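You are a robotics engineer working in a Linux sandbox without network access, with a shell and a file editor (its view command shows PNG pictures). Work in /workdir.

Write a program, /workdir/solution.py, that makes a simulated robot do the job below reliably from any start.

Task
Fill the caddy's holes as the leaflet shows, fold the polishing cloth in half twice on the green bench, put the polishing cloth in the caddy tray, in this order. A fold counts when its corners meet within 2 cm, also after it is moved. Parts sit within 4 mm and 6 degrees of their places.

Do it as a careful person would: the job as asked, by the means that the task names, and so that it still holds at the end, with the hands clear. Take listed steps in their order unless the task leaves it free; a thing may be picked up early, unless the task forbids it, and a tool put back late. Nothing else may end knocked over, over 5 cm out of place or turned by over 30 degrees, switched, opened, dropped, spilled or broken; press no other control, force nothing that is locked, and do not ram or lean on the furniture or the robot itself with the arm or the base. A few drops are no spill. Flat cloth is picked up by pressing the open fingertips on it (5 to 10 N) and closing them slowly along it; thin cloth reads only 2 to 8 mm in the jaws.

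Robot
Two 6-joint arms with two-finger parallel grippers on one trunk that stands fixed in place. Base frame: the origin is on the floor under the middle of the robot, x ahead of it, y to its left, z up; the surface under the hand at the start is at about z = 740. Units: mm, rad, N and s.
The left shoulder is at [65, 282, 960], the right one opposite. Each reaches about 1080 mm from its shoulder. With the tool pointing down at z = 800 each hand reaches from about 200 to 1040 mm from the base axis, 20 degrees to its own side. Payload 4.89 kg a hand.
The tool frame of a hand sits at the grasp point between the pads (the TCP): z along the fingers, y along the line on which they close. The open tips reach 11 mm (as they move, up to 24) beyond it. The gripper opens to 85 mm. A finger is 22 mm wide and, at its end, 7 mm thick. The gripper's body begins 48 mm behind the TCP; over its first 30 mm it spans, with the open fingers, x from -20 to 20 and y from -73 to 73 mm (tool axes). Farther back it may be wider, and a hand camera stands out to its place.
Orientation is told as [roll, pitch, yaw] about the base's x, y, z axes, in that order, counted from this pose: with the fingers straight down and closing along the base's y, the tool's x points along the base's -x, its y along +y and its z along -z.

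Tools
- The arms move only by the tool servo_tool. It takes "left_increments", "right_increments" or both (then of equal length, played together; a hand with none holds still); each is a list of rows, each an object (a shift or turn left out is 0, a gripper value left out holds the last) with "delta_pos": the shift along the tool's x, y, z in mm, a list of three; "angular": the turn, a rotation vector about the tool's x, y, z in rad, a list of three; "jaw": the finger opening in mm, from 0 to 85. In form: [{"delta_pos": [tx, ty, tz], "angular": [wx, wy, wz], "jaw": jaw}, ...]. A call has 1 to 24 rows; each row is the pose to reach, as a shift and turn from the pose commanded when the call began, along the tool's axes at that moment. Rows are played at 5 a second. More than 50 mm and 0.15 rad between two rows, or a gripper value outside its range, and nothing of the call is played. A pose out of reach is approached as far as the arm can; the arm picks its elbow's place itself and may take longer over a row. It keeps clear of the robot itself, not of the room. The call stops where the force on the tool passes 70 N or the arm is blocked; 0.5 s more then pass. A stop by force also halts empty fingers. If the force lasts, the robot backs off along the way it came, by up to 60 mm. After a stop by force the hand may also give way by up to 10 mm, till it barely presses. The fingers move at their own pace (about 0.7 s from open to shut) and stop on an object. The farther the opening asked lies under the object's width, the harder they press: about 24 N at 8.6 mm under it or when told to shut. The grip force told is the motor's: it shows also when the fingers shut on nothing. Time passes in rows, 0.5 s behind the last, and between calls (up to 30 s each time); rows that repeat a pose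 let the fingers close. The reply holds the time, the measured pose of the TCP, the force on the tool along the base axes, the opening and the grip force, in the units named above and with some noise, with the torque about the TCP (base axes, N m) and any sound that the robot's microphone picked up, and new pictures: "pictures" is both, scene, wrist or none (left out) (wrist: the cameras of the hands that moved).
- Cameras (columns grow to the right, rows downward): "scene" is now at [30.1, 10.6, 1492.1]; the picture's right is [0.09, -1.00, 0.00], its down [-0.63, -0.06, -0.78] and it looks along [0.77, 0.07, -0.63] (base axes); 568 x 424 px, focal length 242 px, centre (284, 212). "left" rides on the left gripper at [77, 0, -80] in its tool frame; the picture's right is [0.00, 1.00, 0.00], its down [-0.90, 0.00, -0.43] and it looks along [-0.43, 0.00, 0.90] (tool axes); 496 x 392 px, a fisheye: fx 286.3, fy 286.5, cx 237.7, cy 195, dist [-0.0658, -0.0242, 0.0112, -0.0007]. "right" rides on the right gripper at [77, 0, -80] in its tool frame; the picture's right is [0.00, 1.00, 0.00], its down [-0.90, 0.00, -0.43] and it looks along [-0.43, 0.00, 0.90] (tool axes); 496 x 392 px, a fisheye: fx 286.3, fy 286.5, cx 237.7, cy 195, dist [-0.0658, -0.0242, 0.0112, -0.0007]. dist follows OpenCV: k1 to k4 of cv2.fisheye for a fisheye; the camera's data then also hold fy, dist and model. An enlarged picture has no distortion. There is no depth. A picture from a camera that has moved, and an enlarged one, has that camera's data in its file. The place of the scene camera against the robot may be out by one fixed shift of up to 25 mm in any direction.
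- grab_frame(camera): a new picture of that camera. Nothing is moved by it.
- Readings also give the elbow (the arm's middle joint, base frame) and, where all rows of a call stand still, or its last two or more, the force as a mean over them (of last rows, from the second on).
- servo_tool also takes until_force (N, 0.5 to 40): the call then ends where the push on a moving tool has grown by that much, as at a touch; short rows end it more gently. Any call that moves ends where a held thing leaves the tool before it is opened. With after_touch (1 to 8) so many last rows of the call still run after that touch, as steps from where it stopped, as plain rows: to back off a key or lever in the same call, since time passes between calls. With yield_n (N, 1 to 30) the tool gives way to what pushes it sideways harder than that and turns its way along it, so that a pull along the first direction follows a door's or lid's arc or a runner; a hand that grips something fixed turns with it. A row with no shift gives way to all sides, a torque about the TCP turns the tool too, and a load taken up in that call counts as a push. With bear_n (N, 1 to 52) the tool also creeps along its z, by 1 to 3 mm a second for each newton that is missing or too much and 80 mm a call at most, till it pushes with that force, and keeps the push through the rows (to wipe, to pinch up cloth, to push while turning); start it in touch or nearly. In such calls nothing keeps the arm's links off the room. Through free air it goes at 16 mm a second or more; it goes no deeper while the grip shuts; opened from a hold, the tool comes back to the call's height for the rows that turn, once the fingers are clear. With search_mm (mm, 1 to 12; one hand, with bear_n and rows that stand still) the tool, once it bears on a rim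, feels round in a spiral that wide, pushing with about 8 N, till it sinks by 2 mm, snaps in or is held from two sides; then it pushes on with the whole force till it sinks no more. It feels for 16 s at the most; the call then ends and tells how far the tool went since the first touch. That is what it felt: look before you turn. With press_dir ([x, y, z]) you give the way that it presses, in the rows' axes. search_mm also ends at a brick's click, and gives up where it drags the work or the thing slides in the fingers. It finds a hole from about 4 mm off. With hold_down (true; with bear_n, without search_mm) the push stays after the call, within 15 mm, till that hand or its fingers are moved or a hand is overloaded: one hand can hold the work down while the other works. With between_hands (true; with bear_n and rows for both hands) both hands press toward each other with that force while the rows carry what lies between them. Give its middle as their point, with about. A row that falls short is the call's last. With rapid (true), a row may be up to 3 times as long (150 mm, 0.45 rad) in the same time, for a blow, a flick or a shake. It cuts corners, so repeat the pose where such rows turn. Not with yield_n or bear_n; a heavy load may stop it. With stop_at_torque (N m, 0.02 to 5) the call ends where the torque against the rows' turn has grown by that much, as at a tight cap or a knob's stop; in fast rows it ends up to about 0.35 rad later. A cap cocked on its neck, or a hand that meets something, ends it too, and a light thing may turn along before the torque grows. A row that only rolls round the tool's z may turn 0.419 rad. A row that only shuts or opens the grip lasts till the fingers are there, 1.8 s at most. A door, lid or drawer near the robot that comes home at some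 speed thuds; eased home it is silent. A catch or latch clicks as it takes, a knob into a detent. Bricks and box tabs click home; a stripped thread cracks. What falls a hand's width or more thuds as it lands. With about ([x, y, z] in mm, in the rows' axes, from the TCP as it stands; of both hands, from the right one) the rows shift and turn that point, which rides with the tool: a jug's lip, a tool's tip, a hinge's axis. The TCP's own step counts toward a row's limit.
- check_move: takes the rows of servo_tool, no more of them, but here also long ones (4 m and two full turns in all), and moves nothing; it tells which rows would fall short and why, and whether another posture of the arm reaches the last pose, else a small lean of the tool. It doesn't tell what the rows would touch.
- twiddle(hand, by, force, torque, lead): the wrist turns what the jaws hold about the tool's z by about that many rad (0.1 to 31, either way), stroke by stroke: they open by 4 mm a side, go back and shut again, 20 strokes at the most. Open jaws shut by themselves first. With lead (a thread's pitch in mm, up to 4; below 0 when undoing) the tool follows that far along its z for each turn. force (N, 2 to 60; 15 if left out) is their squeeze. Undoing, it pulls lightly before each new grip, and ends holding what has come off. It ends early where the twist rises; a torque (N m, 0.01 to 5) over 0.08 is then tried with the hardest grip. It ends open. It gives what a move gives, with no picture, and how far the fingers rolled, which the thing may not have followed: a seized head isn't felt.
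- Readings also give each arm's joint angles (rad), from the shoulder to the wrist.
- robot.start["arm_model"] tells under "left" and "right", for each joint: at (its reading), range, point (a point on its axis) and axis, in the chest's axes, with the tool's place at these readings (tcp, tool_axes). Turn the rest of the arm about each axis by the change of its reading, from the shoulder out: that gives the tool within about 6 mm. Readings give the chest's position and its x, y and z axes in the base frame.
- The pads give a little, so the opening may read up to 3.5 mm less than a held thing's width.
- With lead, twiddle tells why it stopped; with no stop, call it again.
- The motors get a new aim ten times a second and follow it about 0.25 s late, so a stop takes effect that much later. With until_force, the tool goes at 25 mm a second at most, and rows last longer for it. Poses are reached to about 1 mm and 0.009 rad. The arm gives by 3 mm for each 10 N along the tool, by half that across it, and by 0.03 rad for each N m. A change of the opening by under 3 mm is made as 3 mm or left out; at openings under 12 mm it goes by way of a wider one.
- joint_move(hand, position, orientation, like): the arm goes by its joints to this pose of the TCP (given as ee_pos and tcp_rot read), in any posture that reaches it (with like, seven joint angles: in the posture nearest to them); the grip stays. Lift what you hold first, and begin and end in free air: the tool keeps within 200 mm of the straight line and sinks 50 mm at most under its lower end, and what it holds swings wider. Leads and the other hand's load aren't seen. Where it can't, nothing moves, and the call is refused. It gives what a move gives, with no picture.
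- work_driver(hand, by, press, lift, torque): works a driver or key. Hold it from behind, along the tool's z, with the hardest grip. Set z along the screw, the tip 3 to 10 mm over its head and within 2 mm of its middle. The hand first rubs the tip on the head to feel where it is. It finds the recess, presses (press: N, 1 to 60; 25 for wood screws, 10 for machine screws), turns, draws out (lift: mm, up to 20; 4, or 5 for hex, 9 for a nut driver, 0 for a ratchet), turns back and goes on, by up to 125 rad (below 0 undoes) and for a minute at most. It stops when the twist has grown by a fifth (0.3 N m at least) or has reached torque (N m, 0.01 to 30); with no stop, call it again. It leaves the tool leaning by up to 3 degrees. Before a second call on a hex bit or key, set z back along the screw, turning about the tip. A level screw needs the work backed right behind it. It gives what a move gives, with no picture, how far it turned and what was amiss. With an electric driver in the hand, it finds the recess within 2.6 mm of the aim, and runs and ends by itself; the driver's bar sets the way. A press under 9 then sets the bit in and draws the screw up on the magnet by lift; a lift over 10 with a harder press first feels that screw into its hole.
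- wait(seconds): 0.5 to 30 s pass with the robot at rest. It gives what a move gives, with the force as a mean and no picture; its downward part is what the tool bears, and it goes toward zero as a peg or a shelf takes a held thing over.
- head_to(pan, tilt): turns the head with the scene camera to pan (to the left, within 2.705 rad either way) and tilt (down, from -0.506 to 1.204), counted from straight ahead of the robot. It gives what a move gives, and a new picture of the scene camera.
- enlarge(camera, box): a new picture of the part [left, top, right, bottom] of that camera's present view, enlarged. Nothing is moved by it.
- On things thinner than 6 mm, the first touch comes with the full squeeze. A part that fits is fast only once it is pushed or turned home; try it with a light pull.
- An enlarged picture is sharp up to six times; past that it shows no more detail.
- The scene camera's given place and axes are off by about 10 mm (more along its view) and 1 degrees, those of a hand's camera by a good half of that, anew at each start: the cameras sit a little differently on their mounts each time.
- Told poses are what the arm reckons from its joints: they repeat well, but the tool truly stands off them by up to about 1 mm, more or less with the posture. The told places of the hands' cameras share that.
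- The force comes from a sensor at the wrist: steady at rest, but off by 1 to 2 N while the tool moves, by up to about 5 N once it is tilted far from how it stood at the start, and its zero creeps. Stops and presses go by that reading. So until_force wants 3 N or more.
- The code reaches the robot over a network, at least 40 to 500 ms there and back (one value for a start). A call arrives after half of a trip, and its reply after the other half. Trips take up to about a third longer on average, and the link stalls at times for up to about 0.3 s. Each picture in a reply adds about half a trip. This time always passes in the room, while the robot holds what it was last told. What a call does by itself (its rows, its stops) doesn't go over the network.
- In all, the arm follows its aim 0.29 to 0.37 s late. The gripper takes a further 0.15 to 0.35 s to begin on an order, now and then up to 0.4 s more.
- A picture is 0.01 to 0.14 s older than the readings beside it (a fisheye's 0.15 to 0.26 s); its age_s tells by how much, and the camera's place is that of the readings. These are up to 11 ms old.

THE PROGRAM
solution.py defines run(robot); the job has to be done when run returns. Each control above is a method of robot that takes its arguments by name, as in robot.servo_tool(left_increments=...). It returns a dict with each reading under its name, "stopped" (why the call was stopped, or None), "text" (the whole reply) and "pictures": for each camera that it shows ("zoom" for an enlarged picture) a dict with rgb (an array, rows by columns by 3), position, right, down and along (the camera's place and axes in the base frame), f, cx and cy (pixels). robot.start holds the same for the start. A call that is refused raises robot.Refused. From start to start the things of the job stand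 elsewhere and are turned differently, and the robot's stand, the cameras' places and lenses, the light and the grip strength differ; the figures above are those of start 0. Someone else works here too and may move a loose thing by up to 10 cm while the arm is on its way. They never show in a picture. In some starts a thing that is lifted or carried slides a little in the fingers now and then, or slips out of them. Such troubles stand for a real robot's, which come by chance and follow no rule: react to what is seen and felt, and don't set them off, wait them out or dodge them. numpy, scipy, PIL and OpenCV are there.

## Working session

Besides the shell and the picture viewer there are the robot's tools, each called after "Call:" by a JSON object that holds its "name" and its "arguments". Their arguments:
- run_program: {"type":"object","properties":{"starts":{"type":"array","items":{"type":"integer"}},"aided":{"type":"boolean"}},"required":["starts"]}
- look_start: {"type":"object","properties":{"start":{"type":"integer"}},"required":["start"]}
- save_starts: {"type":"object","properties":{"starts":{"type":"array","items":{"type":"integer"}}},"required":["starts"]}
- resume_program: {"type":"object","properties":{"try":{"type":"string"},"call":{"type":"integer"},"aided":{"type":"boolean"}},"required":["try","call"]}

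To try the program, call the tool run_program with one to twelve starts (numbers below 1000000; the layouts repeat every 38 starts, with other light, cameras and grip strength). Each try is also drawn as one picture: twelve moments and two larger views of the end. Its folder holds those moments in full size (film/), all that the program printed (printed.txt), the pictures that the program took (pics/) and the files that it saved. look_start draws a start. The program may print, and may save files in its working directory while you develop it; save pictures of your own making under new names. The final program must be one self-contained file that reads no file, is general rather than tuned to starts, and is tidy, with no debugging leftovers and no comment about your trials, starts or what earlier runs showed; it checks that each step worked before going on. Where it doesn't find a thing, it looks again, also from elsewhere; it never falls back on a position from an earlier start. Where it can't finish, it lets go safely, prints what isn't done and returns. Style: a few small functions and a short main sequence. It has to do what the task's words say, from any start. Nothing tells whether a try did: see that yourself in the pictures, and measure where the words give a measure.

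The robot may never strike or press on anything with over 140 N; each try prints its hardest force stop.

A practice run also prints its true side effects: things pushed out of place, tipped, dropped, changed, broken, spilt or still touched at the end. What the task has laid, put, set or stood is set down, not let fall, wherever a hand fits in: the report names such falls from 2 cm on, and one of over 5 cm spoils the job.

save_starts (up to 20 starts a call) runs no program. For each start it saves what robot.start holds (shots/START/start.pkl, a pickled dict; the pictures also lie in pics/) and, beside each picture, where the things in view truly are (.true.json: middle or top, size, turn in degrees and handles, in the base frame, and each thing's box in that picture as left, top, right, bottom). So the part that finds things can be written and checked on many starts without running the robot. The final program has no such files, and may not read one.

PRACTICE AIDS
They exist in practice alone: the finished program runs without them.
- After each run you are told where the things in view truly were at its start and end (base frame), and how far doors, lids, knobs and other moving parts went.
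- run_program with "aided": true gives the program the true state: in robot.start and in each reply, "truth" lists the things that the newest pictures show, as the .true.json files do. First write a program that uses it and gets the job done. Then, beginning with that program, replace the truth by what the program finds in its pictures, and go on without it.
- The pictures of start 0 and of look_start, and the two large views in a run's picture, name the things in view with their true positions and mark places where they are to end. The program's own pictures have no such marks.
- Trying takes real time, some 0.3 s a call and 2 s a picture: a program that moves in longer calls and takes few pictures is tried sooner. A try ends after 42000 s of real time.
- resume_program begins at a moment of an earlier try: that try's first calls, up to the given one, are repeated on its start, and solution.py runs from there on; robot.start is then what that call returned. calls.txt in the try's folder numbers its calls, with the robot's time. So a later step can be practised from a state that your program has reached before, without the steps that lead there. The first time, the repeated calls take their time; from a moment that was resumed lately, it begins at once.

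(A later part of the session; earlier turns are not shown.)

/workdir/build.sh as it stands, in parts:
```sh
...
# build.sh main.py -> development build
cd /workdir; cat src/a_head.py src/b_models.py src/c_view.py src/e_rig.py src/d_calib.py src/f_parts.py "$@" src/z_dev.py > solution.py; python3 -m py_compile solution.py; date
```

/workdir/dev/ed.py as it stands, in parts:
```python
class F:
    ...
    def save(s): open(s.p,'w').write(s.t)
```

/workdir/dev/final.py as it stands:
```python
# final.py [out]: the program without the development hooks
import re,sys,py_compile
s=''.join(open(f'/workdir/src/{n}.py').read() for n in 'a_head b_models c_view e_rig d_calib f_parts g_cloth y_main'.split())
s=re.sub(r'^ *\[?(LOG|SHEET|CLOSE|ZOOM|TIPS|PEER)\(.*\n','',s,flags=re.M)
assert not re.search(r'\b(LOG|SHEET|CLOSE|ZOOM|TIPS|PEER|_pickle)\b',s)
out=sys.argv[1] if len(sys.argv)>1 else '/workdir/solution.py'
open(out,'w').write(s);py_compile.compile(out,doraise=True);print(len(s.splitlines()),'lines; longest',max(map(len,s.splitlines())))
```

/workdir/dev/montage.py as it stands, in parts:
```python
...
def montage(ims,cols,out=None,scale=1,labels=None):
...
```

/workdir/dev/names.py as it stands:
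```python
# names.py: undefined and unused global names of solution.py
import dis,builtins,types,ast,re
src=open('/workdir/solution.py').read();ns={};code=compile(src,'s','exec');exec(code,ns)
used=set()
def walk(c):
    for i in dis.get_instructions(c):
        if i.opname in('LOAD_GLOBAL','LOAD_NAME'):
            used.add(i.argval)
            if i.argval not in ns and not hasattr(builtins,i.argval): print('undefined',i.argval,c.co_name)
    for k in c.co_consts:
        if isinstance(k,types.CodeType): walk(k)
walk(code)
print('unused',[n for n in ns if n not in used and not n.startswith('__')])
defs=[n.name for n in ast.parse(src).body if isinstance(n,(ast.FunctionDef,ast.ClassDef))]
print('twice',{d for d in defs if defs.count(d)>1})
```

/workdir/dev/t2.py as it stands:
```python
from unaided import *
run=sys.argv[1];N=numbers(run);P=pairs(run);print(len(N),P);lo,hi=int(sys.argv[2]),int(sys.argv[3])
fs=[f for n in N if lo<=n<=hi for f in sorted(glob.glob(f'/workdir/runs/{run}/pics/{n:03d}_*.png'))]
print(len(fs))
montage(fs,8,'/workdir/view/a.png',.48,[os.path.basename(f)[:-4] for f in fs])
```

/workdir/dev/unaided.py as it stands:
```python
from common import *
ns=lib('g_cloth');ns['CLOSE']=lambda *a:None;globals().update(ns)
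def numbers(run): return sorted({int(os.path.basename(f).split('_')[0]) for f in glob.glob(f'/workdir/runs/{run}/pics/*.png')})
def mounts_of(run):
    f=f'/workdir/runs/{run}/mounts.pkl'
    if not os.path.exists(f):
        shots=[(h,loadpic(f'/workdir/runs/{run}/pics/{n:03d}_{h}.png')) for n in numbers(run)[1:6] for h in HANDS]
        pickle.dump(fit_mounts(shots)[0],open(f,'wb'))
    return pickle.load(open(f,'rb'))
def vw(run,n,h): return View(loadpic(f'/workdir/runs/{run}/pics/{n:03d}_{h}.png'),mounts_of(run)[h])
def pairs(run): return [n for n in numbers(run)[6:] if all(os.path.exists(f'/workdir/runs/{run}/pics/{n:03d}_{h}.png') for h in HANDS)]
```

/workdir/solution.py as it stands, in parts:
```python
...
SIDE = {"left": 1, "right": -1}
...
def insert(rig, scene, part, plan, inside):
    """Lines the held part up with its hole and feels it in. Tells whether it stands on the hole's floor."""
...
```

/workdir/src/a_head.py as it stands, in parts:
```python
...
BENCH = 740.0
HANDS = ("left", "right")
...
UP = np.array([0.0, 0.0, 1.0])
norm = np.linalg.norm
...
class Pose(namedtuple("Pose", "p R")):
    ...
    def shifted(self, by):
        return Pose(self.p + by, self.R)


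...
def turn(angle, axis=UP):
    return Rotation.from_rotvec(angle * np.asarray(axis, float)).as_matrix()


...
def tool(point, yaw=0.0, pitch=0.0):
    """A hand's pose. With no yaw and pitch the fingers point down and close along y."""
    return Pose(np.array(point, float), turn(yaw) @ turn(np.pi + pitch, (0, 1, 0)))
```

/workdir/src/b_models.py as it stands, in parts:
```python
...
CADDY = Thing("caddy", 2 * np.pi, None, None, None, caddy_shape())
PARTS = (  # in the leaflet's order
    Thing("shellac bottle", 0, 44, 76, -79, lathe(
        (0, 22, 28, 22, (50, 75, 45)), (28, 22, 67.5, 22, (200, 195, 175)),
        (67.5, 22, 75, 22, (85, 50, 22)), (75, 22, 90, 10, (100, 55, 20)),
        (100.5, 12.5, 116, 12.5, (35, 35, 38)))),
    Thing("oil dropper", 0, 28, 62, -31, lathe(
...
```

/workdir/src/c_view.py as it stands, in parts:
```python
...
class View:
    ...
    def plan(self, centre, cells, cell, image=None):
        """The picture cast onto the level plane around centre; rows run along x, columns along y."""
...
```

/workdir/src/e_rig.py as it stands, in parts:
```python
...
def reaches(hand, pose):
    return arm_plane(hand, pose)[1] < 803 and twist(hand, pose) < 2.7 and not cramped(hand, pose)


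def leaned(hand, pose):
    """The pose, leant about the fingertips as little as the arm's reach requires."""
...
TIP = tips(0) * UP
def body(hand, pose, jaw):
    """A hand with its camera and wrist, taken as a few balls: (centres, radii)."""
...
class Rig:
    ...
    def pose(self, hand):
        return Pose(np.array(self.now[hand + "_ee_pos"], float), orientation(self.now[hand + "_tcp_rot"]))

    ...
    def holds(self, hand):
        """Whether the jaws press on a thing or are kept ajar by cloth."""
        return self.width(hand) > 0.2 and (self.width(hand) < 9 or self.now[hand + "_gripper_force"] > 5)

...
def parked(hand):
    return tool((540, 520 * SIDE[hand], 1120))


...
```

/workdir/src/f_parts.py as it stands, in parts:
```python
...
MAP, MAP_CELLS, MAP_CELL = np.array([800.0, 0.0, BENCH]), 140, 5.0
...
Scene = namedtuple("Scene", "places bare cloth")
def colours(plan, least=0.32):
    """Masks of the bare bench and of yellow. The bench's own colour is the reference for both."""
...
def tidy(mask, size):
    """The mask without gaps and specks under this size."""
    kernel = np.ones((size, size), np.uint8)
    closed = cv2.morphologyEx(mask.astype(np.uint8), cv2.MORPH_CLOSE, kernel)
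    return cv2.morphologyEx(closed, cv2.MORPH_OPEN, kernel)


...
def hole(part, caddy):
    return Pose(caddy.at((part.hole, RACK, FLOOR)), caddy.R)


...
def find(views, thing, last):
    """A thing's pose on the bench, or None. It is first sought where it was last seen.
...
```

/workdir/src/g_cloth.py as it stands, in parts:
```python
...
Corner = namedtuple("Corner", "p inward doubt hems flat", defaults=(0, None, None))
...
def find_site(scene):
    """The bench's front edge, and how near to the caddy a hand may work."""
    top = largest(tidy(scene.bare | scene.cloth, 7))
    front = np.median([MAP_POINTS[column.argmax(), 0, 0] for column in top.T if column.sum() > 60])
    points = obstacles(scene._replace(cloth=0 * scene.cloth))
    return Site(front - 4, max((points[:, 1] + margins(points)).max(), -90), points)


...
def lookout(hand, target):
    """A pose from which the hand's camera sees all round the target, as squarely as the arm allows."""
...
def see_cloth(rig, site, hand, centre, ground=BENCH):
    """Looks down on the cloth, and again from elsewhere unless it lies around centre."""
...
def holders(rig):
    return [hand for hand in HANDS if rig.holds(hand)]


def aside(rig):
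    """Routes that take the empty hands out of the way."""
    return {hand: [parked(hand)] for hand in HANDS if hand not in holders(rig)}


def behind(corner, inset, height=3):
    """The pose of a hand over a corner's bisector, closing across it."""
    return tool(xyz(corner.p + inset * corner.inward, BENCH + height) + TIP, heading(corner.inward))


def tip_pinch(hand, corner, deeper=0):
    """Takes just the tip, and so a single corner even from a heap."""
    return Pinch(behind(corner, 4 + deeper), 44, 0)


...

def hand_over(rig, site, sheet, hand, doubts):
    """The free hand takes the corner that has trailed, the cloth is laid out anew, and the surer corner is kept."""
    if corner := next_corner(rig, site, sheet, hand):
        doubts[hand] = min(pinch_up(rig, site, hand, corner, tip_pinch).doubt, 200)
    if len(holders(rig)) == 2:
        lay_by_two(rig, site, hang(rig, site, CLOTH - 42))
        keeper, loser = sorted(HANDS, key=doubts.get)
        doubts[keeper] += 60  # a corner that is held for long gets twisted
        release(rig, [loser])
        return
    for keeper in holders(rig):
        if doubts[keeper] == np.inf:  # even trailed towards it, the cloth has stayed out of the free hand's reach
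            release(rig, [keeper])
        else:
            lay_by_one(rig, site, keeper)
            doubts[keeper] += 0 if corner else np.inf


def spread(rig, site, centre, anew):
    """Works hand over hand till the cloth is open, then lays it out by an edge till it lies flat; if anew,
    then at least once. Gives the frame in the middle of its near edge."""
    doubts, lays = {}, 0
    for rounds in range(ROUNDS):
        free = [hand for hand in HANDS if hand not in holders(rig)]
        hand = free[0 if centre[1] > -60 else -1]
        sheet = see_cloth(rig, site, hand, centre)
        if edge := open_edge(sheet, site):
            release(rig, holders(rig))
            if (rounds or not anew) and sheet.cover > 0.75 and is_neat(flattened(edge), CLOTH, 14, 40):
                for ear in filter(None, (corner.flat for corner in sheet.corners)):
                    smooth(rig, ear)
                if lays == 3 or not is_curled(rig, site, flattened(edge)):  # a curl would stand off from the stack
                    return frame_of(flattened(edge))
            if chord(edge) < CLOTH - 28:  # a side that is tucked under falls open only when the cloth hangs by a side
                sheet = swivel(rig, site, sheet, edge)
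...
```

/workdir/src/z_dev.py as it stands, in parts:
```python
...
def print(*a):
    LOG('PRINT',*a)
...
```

View /workdir/view/a.png

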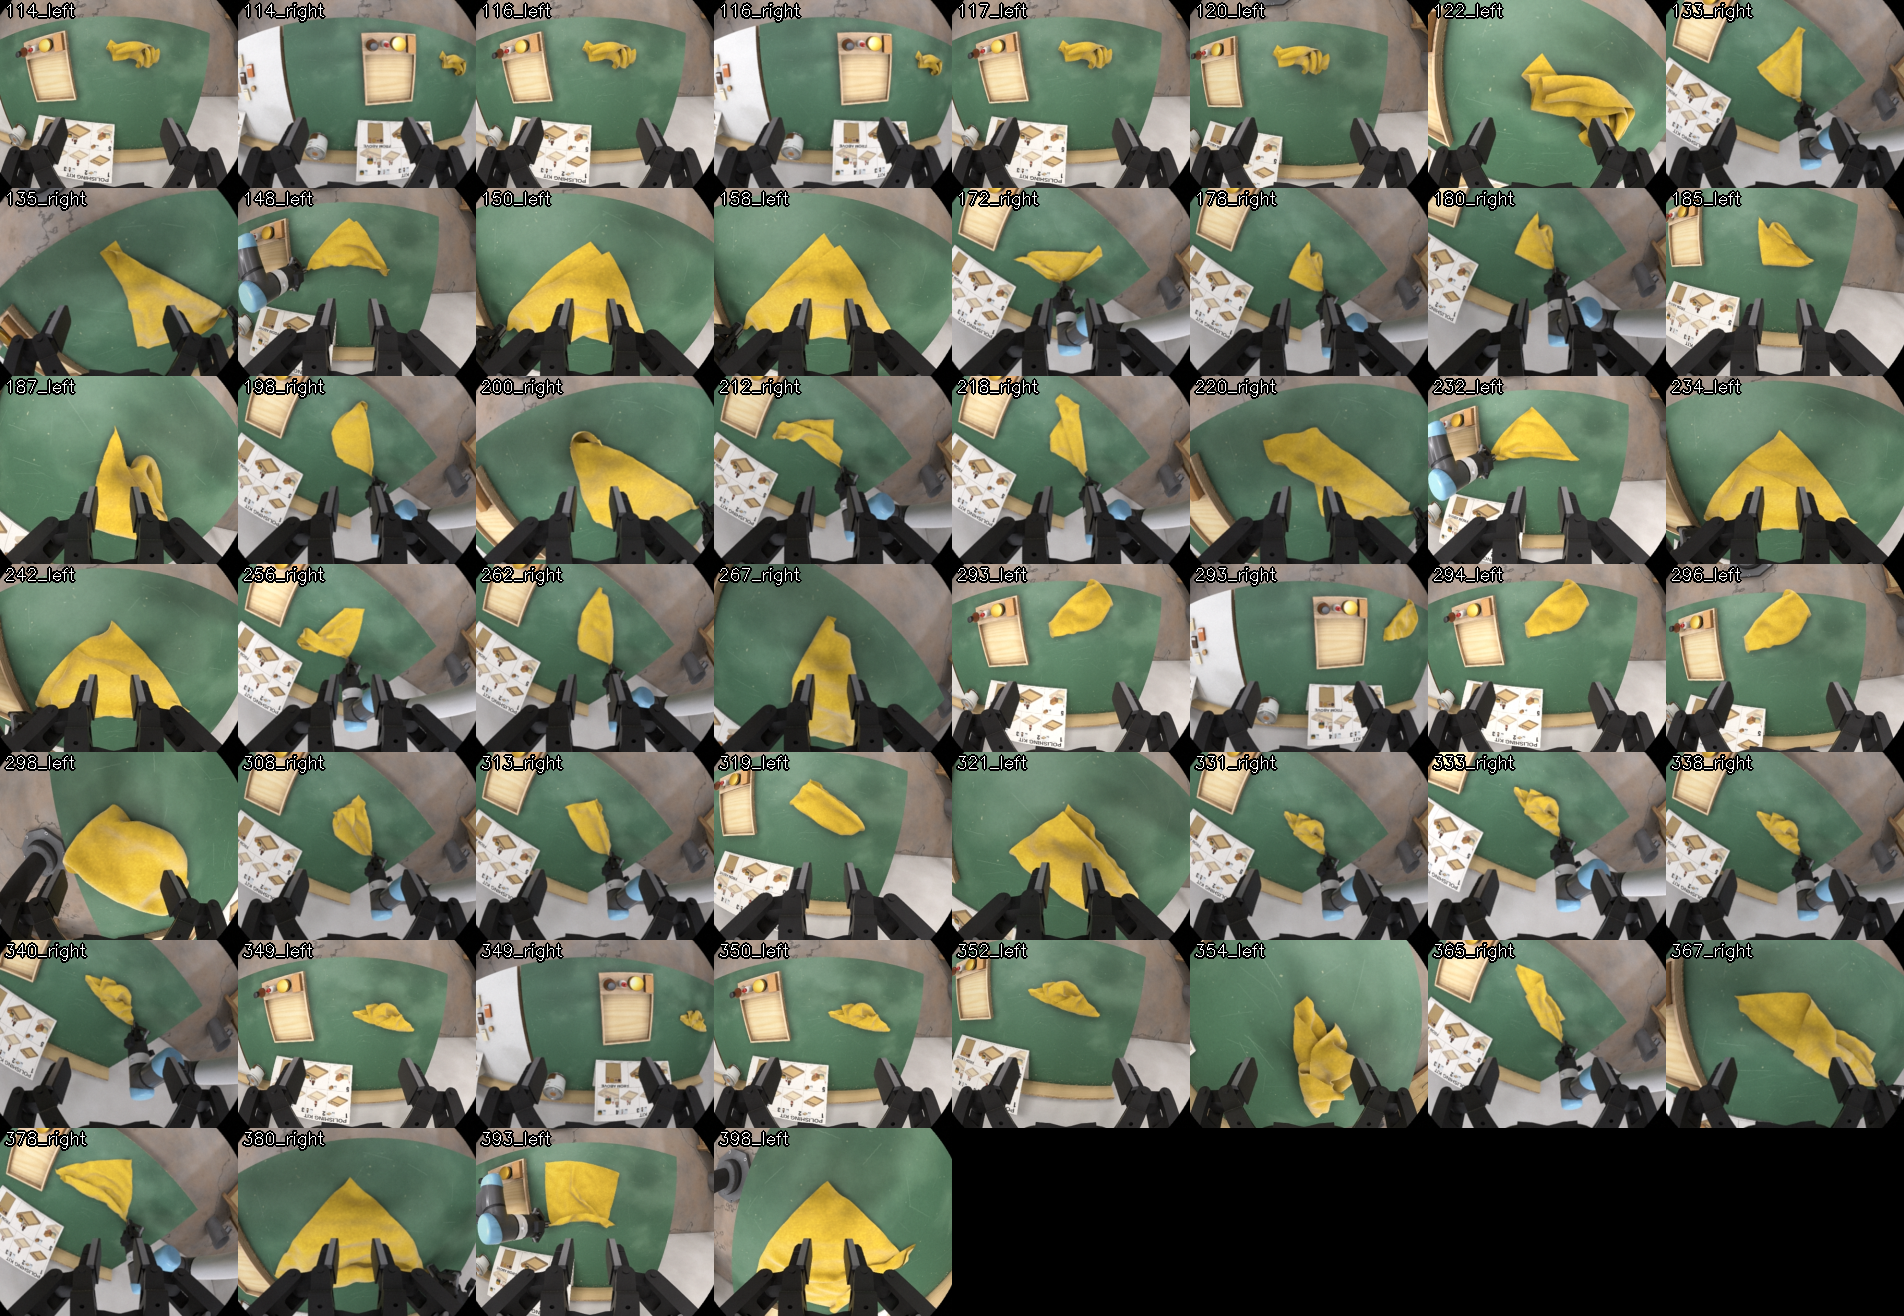

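```bash
cd /workdir/dev; cat > park.py <<'E'
from unaided import *
run='126_start164';V=[vw(run,293,h) for h in HANDS];c=find(V,CADDY,None)
bare,yellow=np.any([colours(v.plan(MAP,MAP_CELLS,MAP_CELL)) for v in V],0)
sc=Scene({CADDY.name:c,**{p.name:hole(p,c) for p in PARTS}},tidy(bare,3),tidy(yellow&~bare,3));site=find_site(sc);print(site[:2])
def gap3(a,b,jaw=44):
    (p,r),(q,s)=body('left',a,85),body('right',b,jaw);return (norm(p[:,None]-q,axis=2)-r[:,None]-s).min()
for park in ((540,520,1120),(520,640,1120),(480,700,1120)):
    L=tool(park);print('park',park,reaches('left',L))
    for right in (-90,0,site.right,140):
      for cap in (999,300):
        middle=np.array([site.front,right+220,BENCH])+TIP
        way=[tool(np.minimum(middle+(x,-y,z),(1e9,cap,1e9)),np.pi/2) for x,y,z in ((-60,-150,430),(-60,-150,320),(150,-130,310),(270,150,50),(290,180,10))]
        way=[leaned('right',w) for w in way]
        print('  right',round(right),'cap',cap,[round(gap3(L,w)) for w in way],[bool(reaches('right',w)) for w in way])
    worst=[]
    for x in range(570,900,30):
        for y in range(0,600,20):
            for a in np.arange(-3,3,.3):
                k=Corner(np.array([x,y,742.]),turn(a)[:,0])
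                if reaches('right',tip_pinch('right',k).pose.shifted(20*UP)):
                    worst.append((min(gap3(L,leaned('right',behind(k,45,170))),gap3(L,leaned('right',behind(k,4,153)))),x,y))
    print('  pinch',min(worst),'look',min((round(gap3(L,lookout('right',np.array([x,y,742.])))),x,y) for x in range(570,900,30) for y in range(0,600,20)))
E
python3 park.py; python3 t2.py 125_start172 112 735
```

```text
(np.float64(576.0), np.float64(103.96910783149583))
park (540, 520, 1120) True
  right -90 cap 999 [129, 105, 211, 490, 529] [True, True, True, True, True]
  right -90 cap 300 [129, 105, 211, 490, 529] [True, True, True, True, True]
  right 0 cap 999 [70, 62, 145, 420, 460] [True, True, True, True, True]
  right 0 cap 300 [117, 91, 180, 420, 460] [True, True, True, True, True]
  right 104 cap 999 [-15, -3, 79, 346, 390] [True, True, False, True, True]
  right 104 cap 300 [117, 91, 180, 346, 390] [True, True, True, True, True]
  right 140 cap 999 [-12, -20, 55, 321, 365] [False, True, False, True, True]
  right 140 cap 300 [117, 91, 180, 321, 365] [True, True, True, True, True]
  pinch (np.float64(59.77364295057632), 570, 320) look (24, 750, 580)
park (520, 640, 1120) True
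  right -90 cap 999 [229, 205, 323, 607, 645] [True, True, True, True, True]
  right -90 cap 300 [229, 205, 323, 607, 645] [True, True, True, True, True]
  right 0 cap 999 [167, 161, 256, 536, 575] [True, True, True, True, True]
  right 0 cap 300 [216, 190, 296, 536, 575] [True, True, True, True, True]
  right 104 cap 999 [86, 106, 178, 455, 497] [True, True, False, True, True]
  right 104 cap 300 [216, 190, 296, 455, 497] [True, True, True, True, True]
  right 140 cap 999 [53, 79, 152, 430, 471] [False, True, False, True, True]
  right 140 cap 300 [216, 190, 296, 430, 471] [True, True, True, True, True]
  pinch (np.float64(177.92528997717082), 570, 320) look (140, 570, 560)
park (480, 700, 1120) True
  right -90 cap 999 [283, 259, 380, 677, 714] [True, True, True, True, True]
  right -90 cap 300 [283, 259, 380, 677, 714] [True, True, True, True, True]
  right 0 cap 999 [219, 213, 326, 606, 643] [True, True, True, True, True]
  right 0 cap 300 [269, 245, 356, 606, 643] [True, True, True, True, True]
  right 104 cap 999 [141, 164, 247, 526, 566] [True, True, False, True, True]
  right 104 cap 300 [269, 245, 356, 526, 566] [True, True, True, True, True]
  right 140 cap 999 [105, 134, 220, 500, 540] [False, True, False, True, True]
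  right 140 cap 300 [269, 245, 356, 500, 540] [True, True, True, True, True]
  pinch (np.float64(239.6403510485767), 570, 320) look (187, 570, 560)
240 [16, 41, 66, 89, 112, 114, 214, 221, 238, 241, 284, 286, 298, 305, 366, 497, 503, 508, 726, 733, 749, 751, 783, 862, 1006, 1012, 1017, 1141, 1147, 1164, 1172, 1212, 1218, 1234, 1236, 1277, 1279, 1290, 1319, 1323]
127
```

```bash
cd /workdir/dev; cat > t3.py <<'E'
from unaided import *
run=sys.argv[1];N=numbers(run);P=pairs(run)
keep=[]
for a in sys.argv[2:]:
    lo,hi=map(int,a.split('-'));keep+=[n for n in N if lo<=n<=hi]
fs=[f for n in keep for f in sorted(glob.glob(f'/workdir/runs/{run}/pics/{n:03d}_*.png'))]
print(len(fs))
montage(fs,8,'/workdir/view/a.png',.48,[os.path.basename(f)[:-4] for f in fs])
E
python3 t3.py 125_start172 205-304 350-365 485-507 715-782 845-861 995-1016 1130-1171
```

```text
64
```

View /workdir/view/a.png

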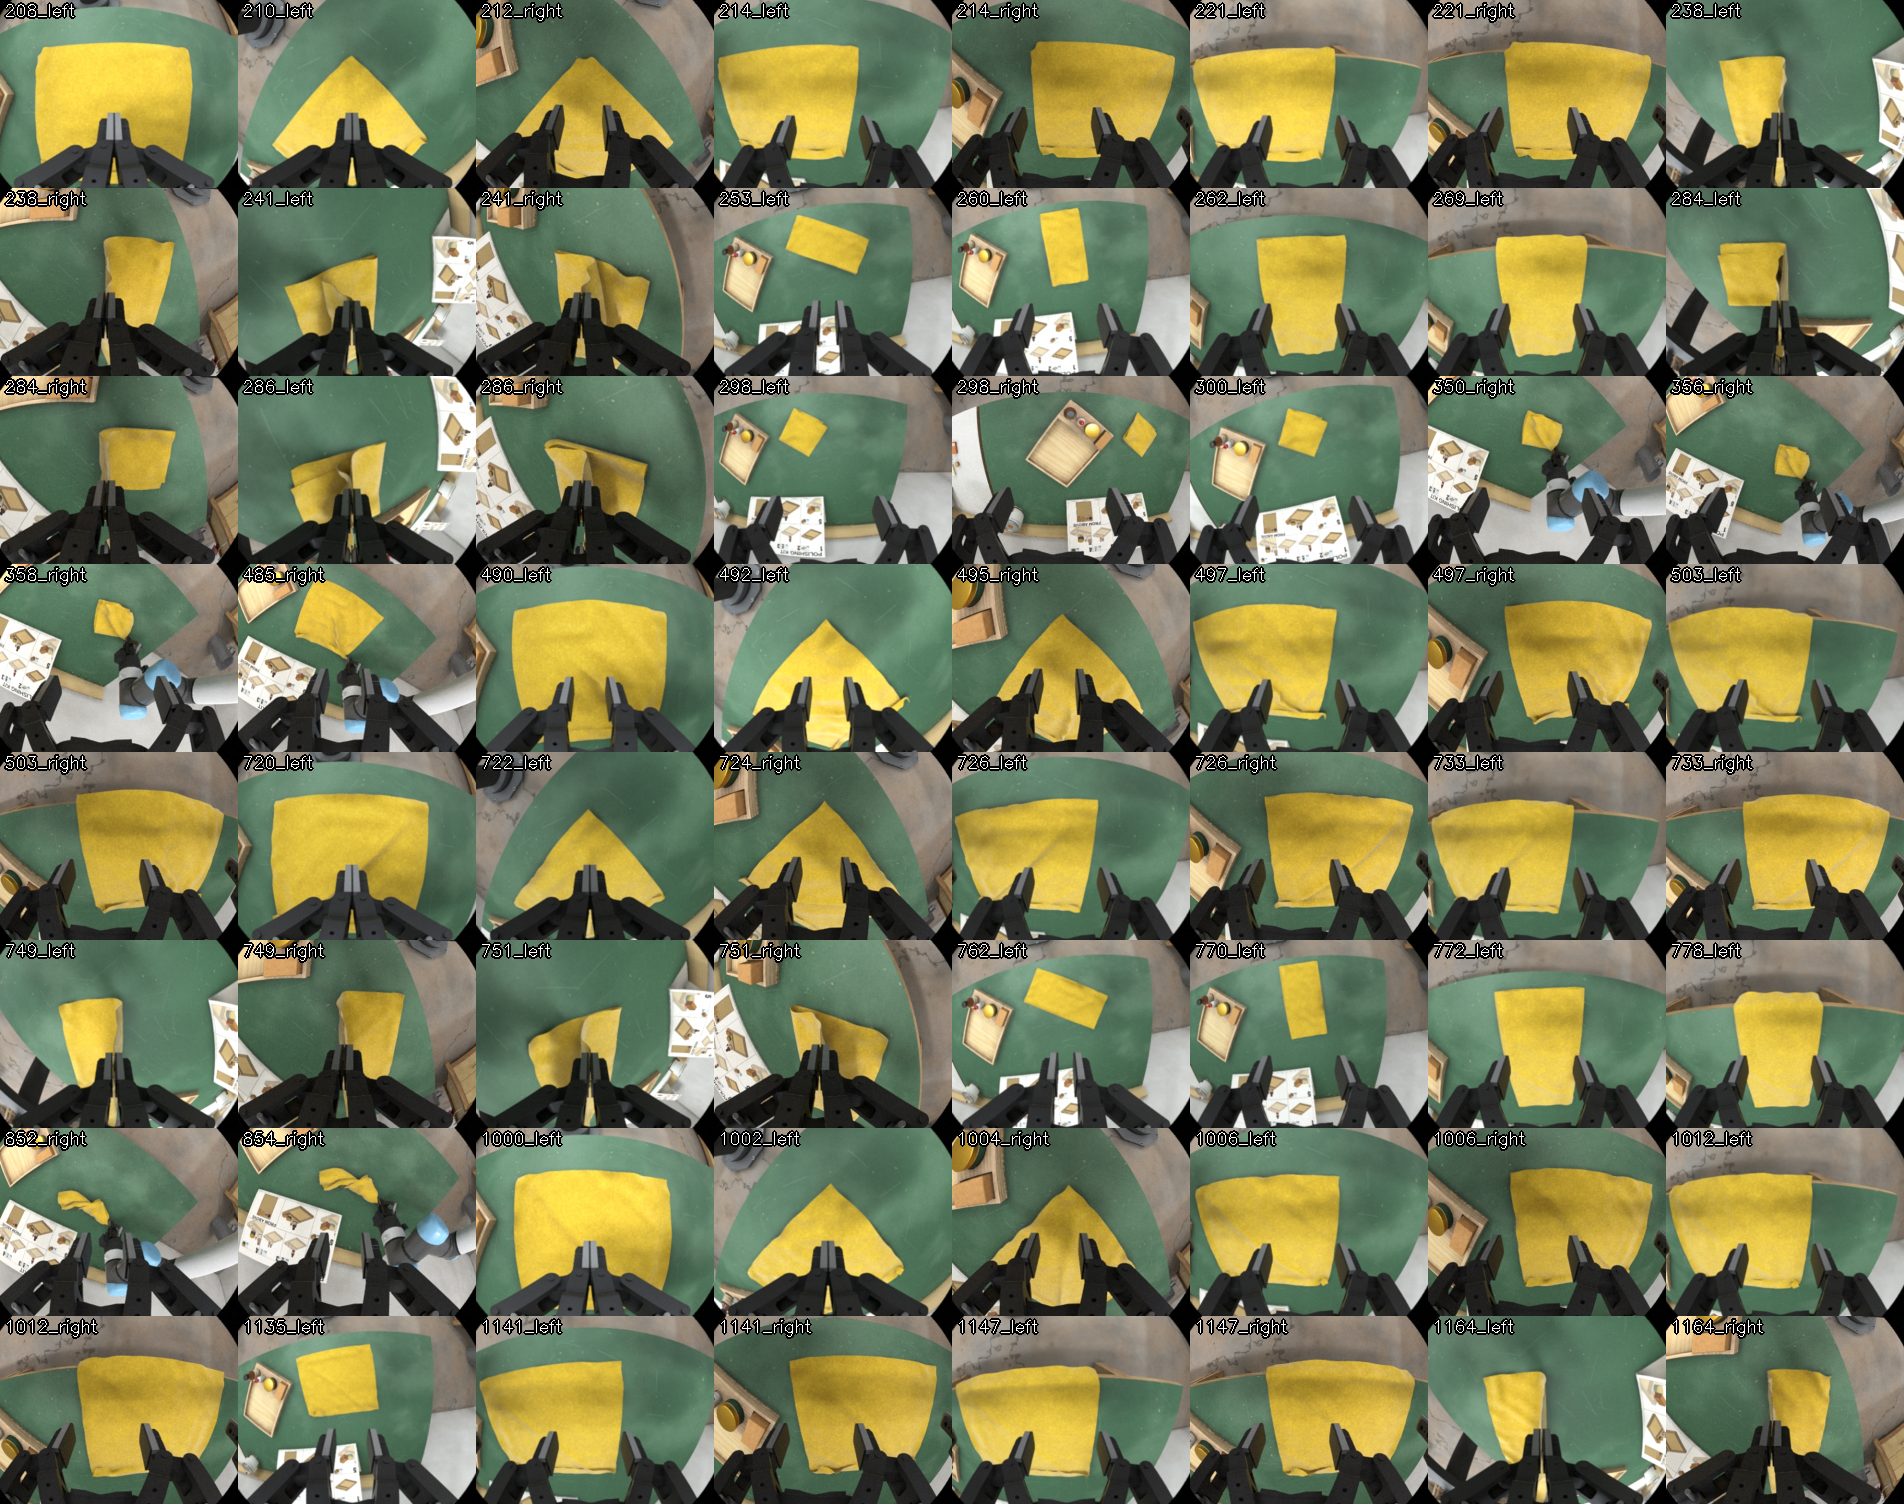

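```bash
cd /workdir; python3 - <<'E'
import sys;sys.path.insert(0,'dev');from ed import F
F('e_rig.py').rep('tool((540, 520 * SIDE[hand], 1120))','tool((510, 660 * SIDE[hand], 1120))').save()
F('g_cloth.py').rep('''        free = [hand for hand in HANDS if hand not in holders(rig)]
        hand = free[0 if centre[1] > -60 else -1]
        sheet = see_cloth(rig, site, hand, centre)
''','''        sheet = see_cloth(rig, site, free_hand(rig, centre), centre)
''').rep('''            hand_over(rig, site, sheet, hand, doubts)
''','''            hand_over(rig, site, sheet, free_hand(rig, sheet.outline.mean(0)), doubts)
''').rep('''def aside(rig):''','''def free_hand(rig, place):
    """The empty hand that is better placed to work here."""
    return [hand for hand in HANDS if not rig.holds(hand)][0 if place[1] > -60 else -1]


def aside(rig):''').save()
E
python3 dev/final.py; python3 dev/names.py; sed -n '/^def spread/,/^# ----/p' solution.py; cp solution.py old/final_4.py
```

```text
1643 lines; longest 120
unused ['run']
twice set()
def spread(rig, site, centre, anew):
    """Works hand over hand till the cloth is open, then lays it out by an edge till it lies flat; if anew,
    then at least once. Gives the frame in the middle of its near edge."""
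    doubts, lays = {}, 0
    for rounds in range(ROUNDS):
        sheet = see_cloth(rig, site, free_hand(rig, centre), centre)
        if edge := open_edge(sheet, site):
            release(rig, holders(rig))
            if (rounds or not anew) and sheet.cover > 0.75 and is_neat(flattened(edge), CLOTH, 14, 40):
                for ear in filter(None, (corner.flat for corner in sheet.corners)):
                    smooth(rig, ear)
                if lays == 3 or not is_curled(rig, site, flattened(edge)):  # a curl would stand off from the stack
                    return frame_of(flattened(edge))
            if chord(edge) < CLOTH - 28:  # a side that is tucked under falls open only when the cloth hangs by a side
                sheet = swivel(rig, site, sheet, edge)
                edge = open_edge(sheet, site)
        elif rounds % 6 == 5 and sheet.cover < 0.45:  # the hands may just be swapping the same two corners
            release(rig, holders(rig))
        lays = lays + 1 if edge and lays < 3 else 0  # a tuck that outlasts three of these has to be hung out
        if lays:
            for hand, corner in edge.items():
                pinch_up(rig, site, hand, corner, hem_pinch)
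            lay_by_two(rig, site, hang(rig, site))
            release(rig, HANDS)
        else:
            hand_over(rig, site, sheet, free_hand(rig, sheet.outline.mean(0)), doubts)
        centre = (site.front + 180, site.right + 190) if lays or holders(rig) else sheet.outline.mean(0)
    raise Trouble("the cloth does not come to lie flat")


# ---------------------------------------------------------------- folding the cloth
```

Call:
{"name": "run_program", "arguments": {"starts": [173,174,175,176,177,178,179,180,181,182], "aided": false}}

```text
start 173: the program ran to its end; ended at 791 s after 315 calls; force stops 0; side effects: none; picture: runs/127_start173/film.png
truly, at the start (base frame, mm): polishing caddy middle [769.0, -308.0, 754.0], turned -95.0 degrees; shellac bottle middle [805.0, 68.0, 798.0], turned -69.0 degrees; oil dropper middle [849.0, 181.0, 791.0], turned -175.0 degrees; beeswax jar middle [917.0, -8.0, 767.0], turned 75.0 degrees; cork block middle [824.0, 323.0, 762.0], turned 154.0 degrees; polishing cloth middle [681.0, 205.0, 758.0], its own corners [[645.0, 290.0, 741.0], [729.0, 226.0, 741.0], [635.0, 100.0, 745.0], [657.0, 126.0, 741.0]], 20% lying open; green bench top [928.0, -70.0, 740.0], turned -90.0 degrees; caddy tray top [730.0, -304.0, 746.0], turned -95.0 degrees
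truly, at the end (base frame, mm): polishing caddy middle [769.0, -307.0, 754.0], turned -95.0 degrees; shellac bottle middle [883.0, -237.0, 804.0], turned -89.0 degrees; oil dropper middle [879.0, -285.0, 797.0], turned -150.0 degrees; beeswax jar middle [874.0, -340.0, 773.0], turned 101.0 degrees; cork block middle [871.0, -400.0, 768.0], turned 85.0 degrees; polishing cloth middle [725.0, -307.0, 749.0], its own corners [[669.0, -232.0, 754.0], [666.0, -231.0, 754.0], [663.0, -229.0, 750.0], [662.0, -241.0, 747.0]], 26% lying open; green bench top [928.0, -70.0, 740.0], turned -90.0 degrees; caddy tray top [730.0, -304.0, 746.0], turned -95.0 degrees

start 174: the program ran to its end; ended at 2673 s after 1043 calls; force stops 0; side effects: none; picture: runs/127_start174/film.png
truly, at the start (base frame, mm): polishing caddy middle [786.0, -357.0, 754.0], turned -43.0 degrees; shellac bottle middle [729.0, -122.0, 798.0], turned -142.0 degrees; oil dropper middle [790.0, 190.0, 791.0], turned -135.0 degrees; beeswax jar middle [923.0, -102.0, 767.0], turned -3.0 degrees; cork block middle [732.0, 316.0, 762.0], turned -10.0 degrees; polishing cloth middle [617.0, 166.0, 757.0], its own corners [[575.0, 263.0, 741.0], [660.0, 206.0, 741.0], [585.0, 37.0, 741.0], [644.0, 93.0, 757.0]], 21% lying open; green bench top [878.0, -20.0, 740.0], turned -90.0 degrees; caddy tray top [759.0, -385.0, 746.0], turned -43.0 degrees
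truly, at the end (base frame, mm): polishing caddy middle [786.0, -357.0, 754.0], turned -43.0 degrees; shellac bottle middle [804.0, -224.0, 804.0], turned -155.0 degrees; oil dropper middle [840.0, -257.0, 797.0], turned -88.0 degrees; beeswax jar middle [878.0, -294.0, 773.0], turned -31.0 degrees; cork block middle [922.0, -336.0, 768.0], turned -43.0 degrees; polishing cloth middle [760.0, -380.0, 751.0], its own corners [[756.0, -293.0, 748.0], [763.0, -291.0, 748.0], [765.0, -290.0, 752.0], [764.0, -287.0, 756.0]], 25% lying open; green bench top [878.0, -20.0, 740.0], turned -90.0 degrees; caddy tray top [759.0, -386.0, 746.0], turned -43.0 degrees
Trying again: the cloth does not come to lie flat
Trying again: the cloth's corners do not meet
Trying again: the cloth does not lie neatly folded

start 175: the program ran to its end; ended at 1003 s after 397 calls; force stops 0; side effects: none; picture: runs/127_start175/film.png
truly, at the start (base frame, mm): polishing caddy middle [785.0, -386.0, 754.0], turned -113.0 degrees; shellac bottle middle [858.0, 20.0, 798.0], turned 138.0 degrees; oil dropper middle [832.0, -102.0, 791.0], turned -19.0 degrees; beeswax jar middle [1032.0, 139.0, 767.0], turned 105.0 degrees; cork block middle [727.0, 320.0, 762.0], turned 137.0 degrees; polishing cloth middle [680.0, 138.0, 758.0], its own corners [[667.0, 246.0, 741.0], [732.0, 155.0, 741.0], [618.0, 39.0, 741.0], [677.0, 58.0, 768.0]], 21% lying open; green bench top [878.0, -120.0, 740.0], turned -90.0 degrees; caddy tray top [749.0, -371.0, 746.0], turned -113.0 degrees
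truly, at the end (base frame, mm): polishing caddy middle [785.0, -386.0, 754.0], turned -113.0 degrees; shellac bottle middle [916.0, -355.0, 804.0], turned 115.0 degrees; oil dropper middle [896.0, -400.0, 797.0], turned 18.0 degrees; beeswax jar middle [874.0, -450.0, 773.0], turned 98.0 degrees; cork block middle [853.0, -504.0, 768.0], turned 67.0 degrees; polishing cloth middle [746.0, -368.0, 749.0], its own corners [[712.0, -277.0, 747.0], [712.0, -281.0, 748.0], [709.0, -277.0, 757.0], [715.0, -282.0, 756.0]], 26% lying open; green bench top [878.0, -120.0, 740.0], turned -90.0 degrees; caddy tray top [749.0, -371.0, 746.0], turned -113.0 degrees

start 176: the program ran to its end; ended at 783 s after 327 calls; force stops 0; side effects: none; picture: runs/127_start176/film.png
truly, at the start (base frame, mm): polishing caddy middle [776.0, -320.0, 754.0], turned 6.0 degrees; shellac bottle middle [719.0, 57.0, 798.0], turned -32.0 degrees; oil dropper middle [853.0, -58.0, 791.0], turned 131.0 degrees; beeswax jar middle [824.0, 192.0, 767.0], turned -131.0 degrees; cork block middle [892.0, 455.0, 762.0], turned 45.0 degrees; polishing cloth middle [679.0, 256.0, 760.0], its own corners [[693.0, 352.0, 741.0], [738.0, 277.0, 741.0], [598.0, 171.0, 742.0], [614.0, 180.0, 750.0]], 22% lying open; green bench top [878.0, -20.0, 740.0], turned -90.0 degrees; caddy tray top [780.0, -359.0, 746.0], turned 6.0 degrees
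truly, at the end (base frame, mm): polishing caddy middle [776.0, -319.0, 754.0], turned 6.0 degrees; shellac bottle middle [686.0, -220.0, 804.0], turned -56.0 degrees; oil dropper middle [733.0, -214.0, 797.0], turned 122.0 degrees; beeswax jar middle [787.0, -208.0, 773.0], turned -155.0 degrees; cork block middle [848.0, -202.0, 768.0], turned 6.0 degrees; polishing cloth middle [780.0, -362.0, 749.0], its own corners [[708.0, -300.0, 751.0], [705.0, -298.0, 747.0], [703.0, -301.0, 747.0], [707.0, -301.0, 750.0]], 26% lying open; green bench top [878.0, -20.0, 740.0], turned -90.0 degrees; caddy tray top [780.0, -358.0, 746.0], turned 6.0 degrees
Trying again: the cork block is not in the jaws

start 177: the program ran to its end; ended at 952 s after 334 calls; force stops 0; side effects: none; picture: runs/127_start177/film.png
truly, at the start (base frame, mm): polishing caddy middle [846.0, -262.0, 754.0], turned 3.0 degrees; shellac bottle middle [834.0, 169.0, 798.0], turned 147.0 degrees; oil dropper middle [942.0, 79.0, 791.0], turned -180.0 degrees; beeswax jar middle [841.0, 249.0, 767.0], turned -89.0 degrees; cork block middle [913.0, 230.0, 762.0], turned -160.0 degrees; polishing cloth middle [674.0, 174.0, 756.0], its own corners [[641.0, 272.0, 741.0], [720.0, 194.0, 741.0], [641.0, 63.0, 741.0], [658.0, 84.0, 770.0]], 20% lying open; green bench top [928.0, -70.0, 740.0], turned -90.0 degrees; caddy tray top [849.0, -301.0, 746.0], turned 3.0 degrees
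truly, at the end (base frame, mm): polishing caddy middle [847.0, -262.0, 754.0], turned 3.0 degrees; shellac bottle middle [762.0, -159.0, 804.0], turned 150.0 degrees; oil dropper middle [810.0, -156.0, 797.0], turned 153.0 degrees; beeswax jar middle [863.0, -153.0, 773.0], turned -100.0 degrees; cork block middle [924.0, -149.0, 768.0], turned -177.0 degrees; polishing cloth middle [844.0, -304.0, 749.0], its own corners [[774.0, -234.0, 749.0], [773.0, -238.0, 748.0], [774.0, -238.0, 753.0], [771.0, -244.0, 752.0]], 26% lying open; green bench top [928.0, -70.0, 740.0], turned -90.0 degrees; caddy tray top [849.0, -301.0, 746.0], turned 3.0 degrees

start 178: the program ran to its end; ended at 810 s after 301 calls; force stops 0; side effects: none; picture: runs/127_start178/film.png
truly, at the start (base frame, mm): polishing caddy middle [811.0, -349.0, 754.0], turned 92.0 degrees; shellac bottle middle [758.0, -87.0, 798.0], turned 131.0 degrees; oil dropper middle [823.0, -9.0, 791.0], turned -168.0 degrees; beeswax jar middle [871.0, -119.0, 767.0], turned 129.0 degrees; cork block middle [891.0, 52.0, 762.0], turned -4.0 degrees; polishing cloth middle [654.0, 203.0, 759.0], its own corners [[609.0, 290.0, 741.0], [702.0, 227.0, 741.0], [632.0, 79.0, 741.0], [652.0, 110.0, 764.0]], 20% lying open; green bench top [878.0, -70.0, 740.0], turned -90.0 degrees; caddy tray top [850.0, -347.0, 746.0], turned 92.0 degrees
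truly, at the end (base frame, mm): polishing caddy middle [811.0, -349.0, 754.0], turned 92.0 degrees; shellac bottle middle [706.0, -433.0, 804.0], turned 103.0 degrees; oil dropper middle [704.0, -384.0, 797.0], turned 105.0 degrees; beeswax jar middle [701.0, -330.0, 773.0], turned 73.0 degrees; cork block middle [700.0, -270.0, 768.0], turned -88.0 degrees; polishing cloth middle [852.0, -345.0, 749.0], its own corners [[920.0, -277.0, 747.0], [918.0, -277.0, 754.0], [919.0, -274.0, 749.0], [917.0, -277.0, 748.0]], 25% lying open; green bench top [878.0, -70.0, 740.0], turned -90.0 degrees; caddy tray top [850.0, -348.0, 746.0], turned 92.0 degrees
Trying again: the cork block is not where it was

start 179: the program ran to its end; ended at 3614 s after 1339 calls; force stops 0; side effects: none; picture: runs/127_start179/film.png
truly, at the start (base frame, mm): polishing caddy middle [785.0, -327.0, 754.0], turned 10.0 degrees; shellac bottle middle [728.0, 64.0, 798.0], turned 169.0 degrees; oil dropper middle [668.0, -40.0, 791.0], turned -109.0 degrees; beeswax jar middle [869.0, 187.0, 767.0], turned -126.0 degrees; cork block middle [750.0, 271.0, 762.0], turned 16.0 degrees; polishing cloth middle [639.0, 134.0, 759.0], its own corners [[593.0, 234.0, 741.0], [691.0, 150.0, 742.0], [609.0, 23.0, 741.0], [601.0, 55.0, 741.0]], 19% lying open; green bench top [878.0, -20.0, 740.0], turned -90.0 degrees; caddy tray top [792.0, -365.0, 746.0], turned 10.0 degrees
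truly, at the end (base frame, mm): polishing caddy middle [785.0, -327.0, 754.0], turned 10.0 degrees; shellac bottle middle [688.0, -234.0, 804.0], turned 146.0 degrees; oil dropper middle [735.0, -226.0, 797.0], turned -113.0 degrees; beeswax jar middle [789.0, -215.0, 773.0], turned 143.0 degrees; cork block middle [849.0, -206.0, 768.0], turned 10.0 degrees; polishing cloth middle [789.0, -367.0, 749.0], its own corners [[710.0, -311.0, 749.0], [709.0, -315.0, 749.0], [715.0, -306.0, 756.0], [716.0, -319.0, 756.0]], 26% lying open; green bench top [878.0, -20.0, 740.0], turned -90.0 degrees; caddy tray top [792.0, -365.0, 746.0], turned 10.0 degrees
Trying again: stopped in row 6 (left hand): the held thing left the tool; the commanded pose is now the measured one
Trying again: the cloth's corners do not meet
Trying again: stopped in row 9 (right hand): the held thing left the tool; the commanded pose is now the measured one
Trying again: the cloth does not lie neatly folded
Trying again: the cloth does not lie neatly folded
Trying again: a corner of the cloth has been stubbed
Trying again: the cloth's edge does not lie flat

start 180: the program ran to its end; ended at 719 s after 272 calls; force stops 0; side effects: none; picture: runs/127_start180/film.png
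truly, at the start (base frame, mm): polishing caddy middle [749.0, -250.0, 754.0], turned 160.0 degrees; shellac bottle middle [992.0, 289.0, 798.0], turned 69.0 degrees; oil dropper middle [831.0, -11.0, 791.0], turned -168.0 degrees; beeswax jar middle [763.0, 64.0, 767.0], turned -139.0 degrees; cork block middle [862.0, 278.0, 762.0], turned 11.0 degrees; polishing cloth middle [627.0, 310.0, 756.0], its own corners [[590.0, 394.0, 741.0], [680.0, 345.0, 743.0], [610.0, 181.0, 741.0], [623.0, 216.0, 741.0]], 23% lying open; green bench top [878.0, 30.0, 740.0], turned -90.0 degrees; caddy tray top [762.0, -213.0, 746.0], turned 160.0 degrees
truly, at the end (base frame, mm): polishing caddy middle [749.0, -250.0, 754.0], turned 160.0 degrees; shellac bottle middle [786.0, -380.0, 804.0], turned 19.0 degrees; oil dropper middle [740.0, -363.0, 797.0], turned 172.0 degrees; beeswax jar middle [688.0, -344.0, 773.0], turned -175.0 degrees; cork block middle [633.0, -323.0, 768.0], turned -20.0 degrees; polishing cloth middle [758.0, -211.0, 748.0], its own corners [[723.0, -122.0, 747.0], [721.0, -122.0, 753.0], [716.0, -124.0, 753.0], [720.0, -129.0, 755.0]], 27% lying open; green bench top [878.0, 30.0, 740.0], turned -90.0 degrees; caddy tray top [762.0, -213.0, 746.0], turned 160.0 degrees

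start 181: the program ran to its end; ended at 803 s after 297 calls; force stops 0; side effects: none; picture: runs/127_start181/film.png
truly, at the start (base frame, mm): polishing caddy middle [744.0, -364.0, 754.0], turned 39.0 degrees; shellac bottle middle [760.0, -54.0, 798.0], turned -98.0 degrees; oil dropper middle [837.0, 33.0, 791.0], turned -48.0 degrees; beeswax jar middle [829.0, 155.0, 767.0], turned -106.0 degrees; cork block middle [821.0, 254.0, 762.0], turned -146.0 degrees; polishing cloth middle [602.0, 160.0, 756.0], its own corners [[581.0, 256.0, 741.0], [652.0, 174.0, 741.0], [565.0, 38.0, 741.0], [561.0, 62.0, 741.0]], 27% lying open; green bench top [878.0, -20.0, 740.0], turned -90.0 degrees; caddy tray top [769.0, -394.0, 746.0], turned 39.0 degrees
truly, at the end (base frame, mm): polishing caddy middle [745.0, -364.0, 754.0], turned 39.0 degrees; shellac bottle middle [615.0, -330.0, 804.0], turned -119.0 degrees; oil dropper middle [652.0, -298.0, 797.0], turned -39.0 degrees; beeswax jar middle [694.0, -264.0, 773.0], turned -127.0 degrees; cork block middle [742.0, -227.0, 768.0], turned -141.0 degrees; polishing cloth middle [767.0, -399.0, 749.0], its own corners [[671.0, -381.0, 747.0], [670.0, -383.0, 747.0], [670.0, -386.0, 755.0], [679.0, -388.0, 755.0]], 27% lying open; green bench top [878.0, -20.0, 740.0], turned -90.0 degrees; caddy tray top [769.0, -394.0, 746.0], turned 39.0 degrees

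start 182: the program ran to its end; ended at 799 s after 322 calls; force stops 0; side effects: none; picture: runs/127_start182/film.png
truly, at the start (base frame, mm): polishing caddy middle [780.0, -303.0, 754.0], turned -15.0 degrees; shellac bottle middle [940.0, 145.0, 798.0], turned 35.0 degrees; oil dropper middle [800.0, -84.0, 791.0], turned 137.0 degrees; beeswax jar middle [948.0, 409.0, 767.0], turned -144.0 degrees; cork block middle [826.0, 326.0, 762.0], turned -10.0 degrees; polishing cloth middle [720.0, 165.0, 758.0], its own corners [[659.0, 252.0, 741.0], [749.0, 212.0, 742.0], [688.0, 70.0, 741.0], [741.0, 72.0, 756.0]], 21% lying open; green bench top [928.0, 30.0, 740.0], turned -90.0 degrees; caddy tray top [770.0, -340.0, 746.0], turned -15.0 degrees
truly, at the end (base frame, mm): polishing caddy middle [780.0, -303.0, 754.0], turned -15.0 degrees; shellac bottle middle [733.0, -178.0, 804.0], turned 19.0 degrees; oil dropper middle [780.0, -190.0, 797.0], turned 121.0 degrees; beeswax jar middle [832.0, -206.0, 773.0], turned -177.0 degrees; cork block middle [889.0, -221.0, 768.0], turned -15.0 degrees; polishing cloth middle [768.0, -340.0, 748.0], its own corners [[721.0, -256.0, 747.0], [720.0, -255.0, 753.0], [718.0, -255.0, 753.0], [726.0, -261.0, 754.0]], 26% lying open; green bench top [928.0, 30.0, 740.0], turned -90.0 degrees; caddy tray top [770.0, -341.0, 746.0], turned -15.0 degrees
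Trying again: the beeswax jar is not where it was
Trying again: stopped in row 3 (left hand): the held thing left the tool; the commanded pose is now the measured one
Trying again: stopped in row 3 (left hand): the held thing left the tool; the commanded pose is now the measured one
```

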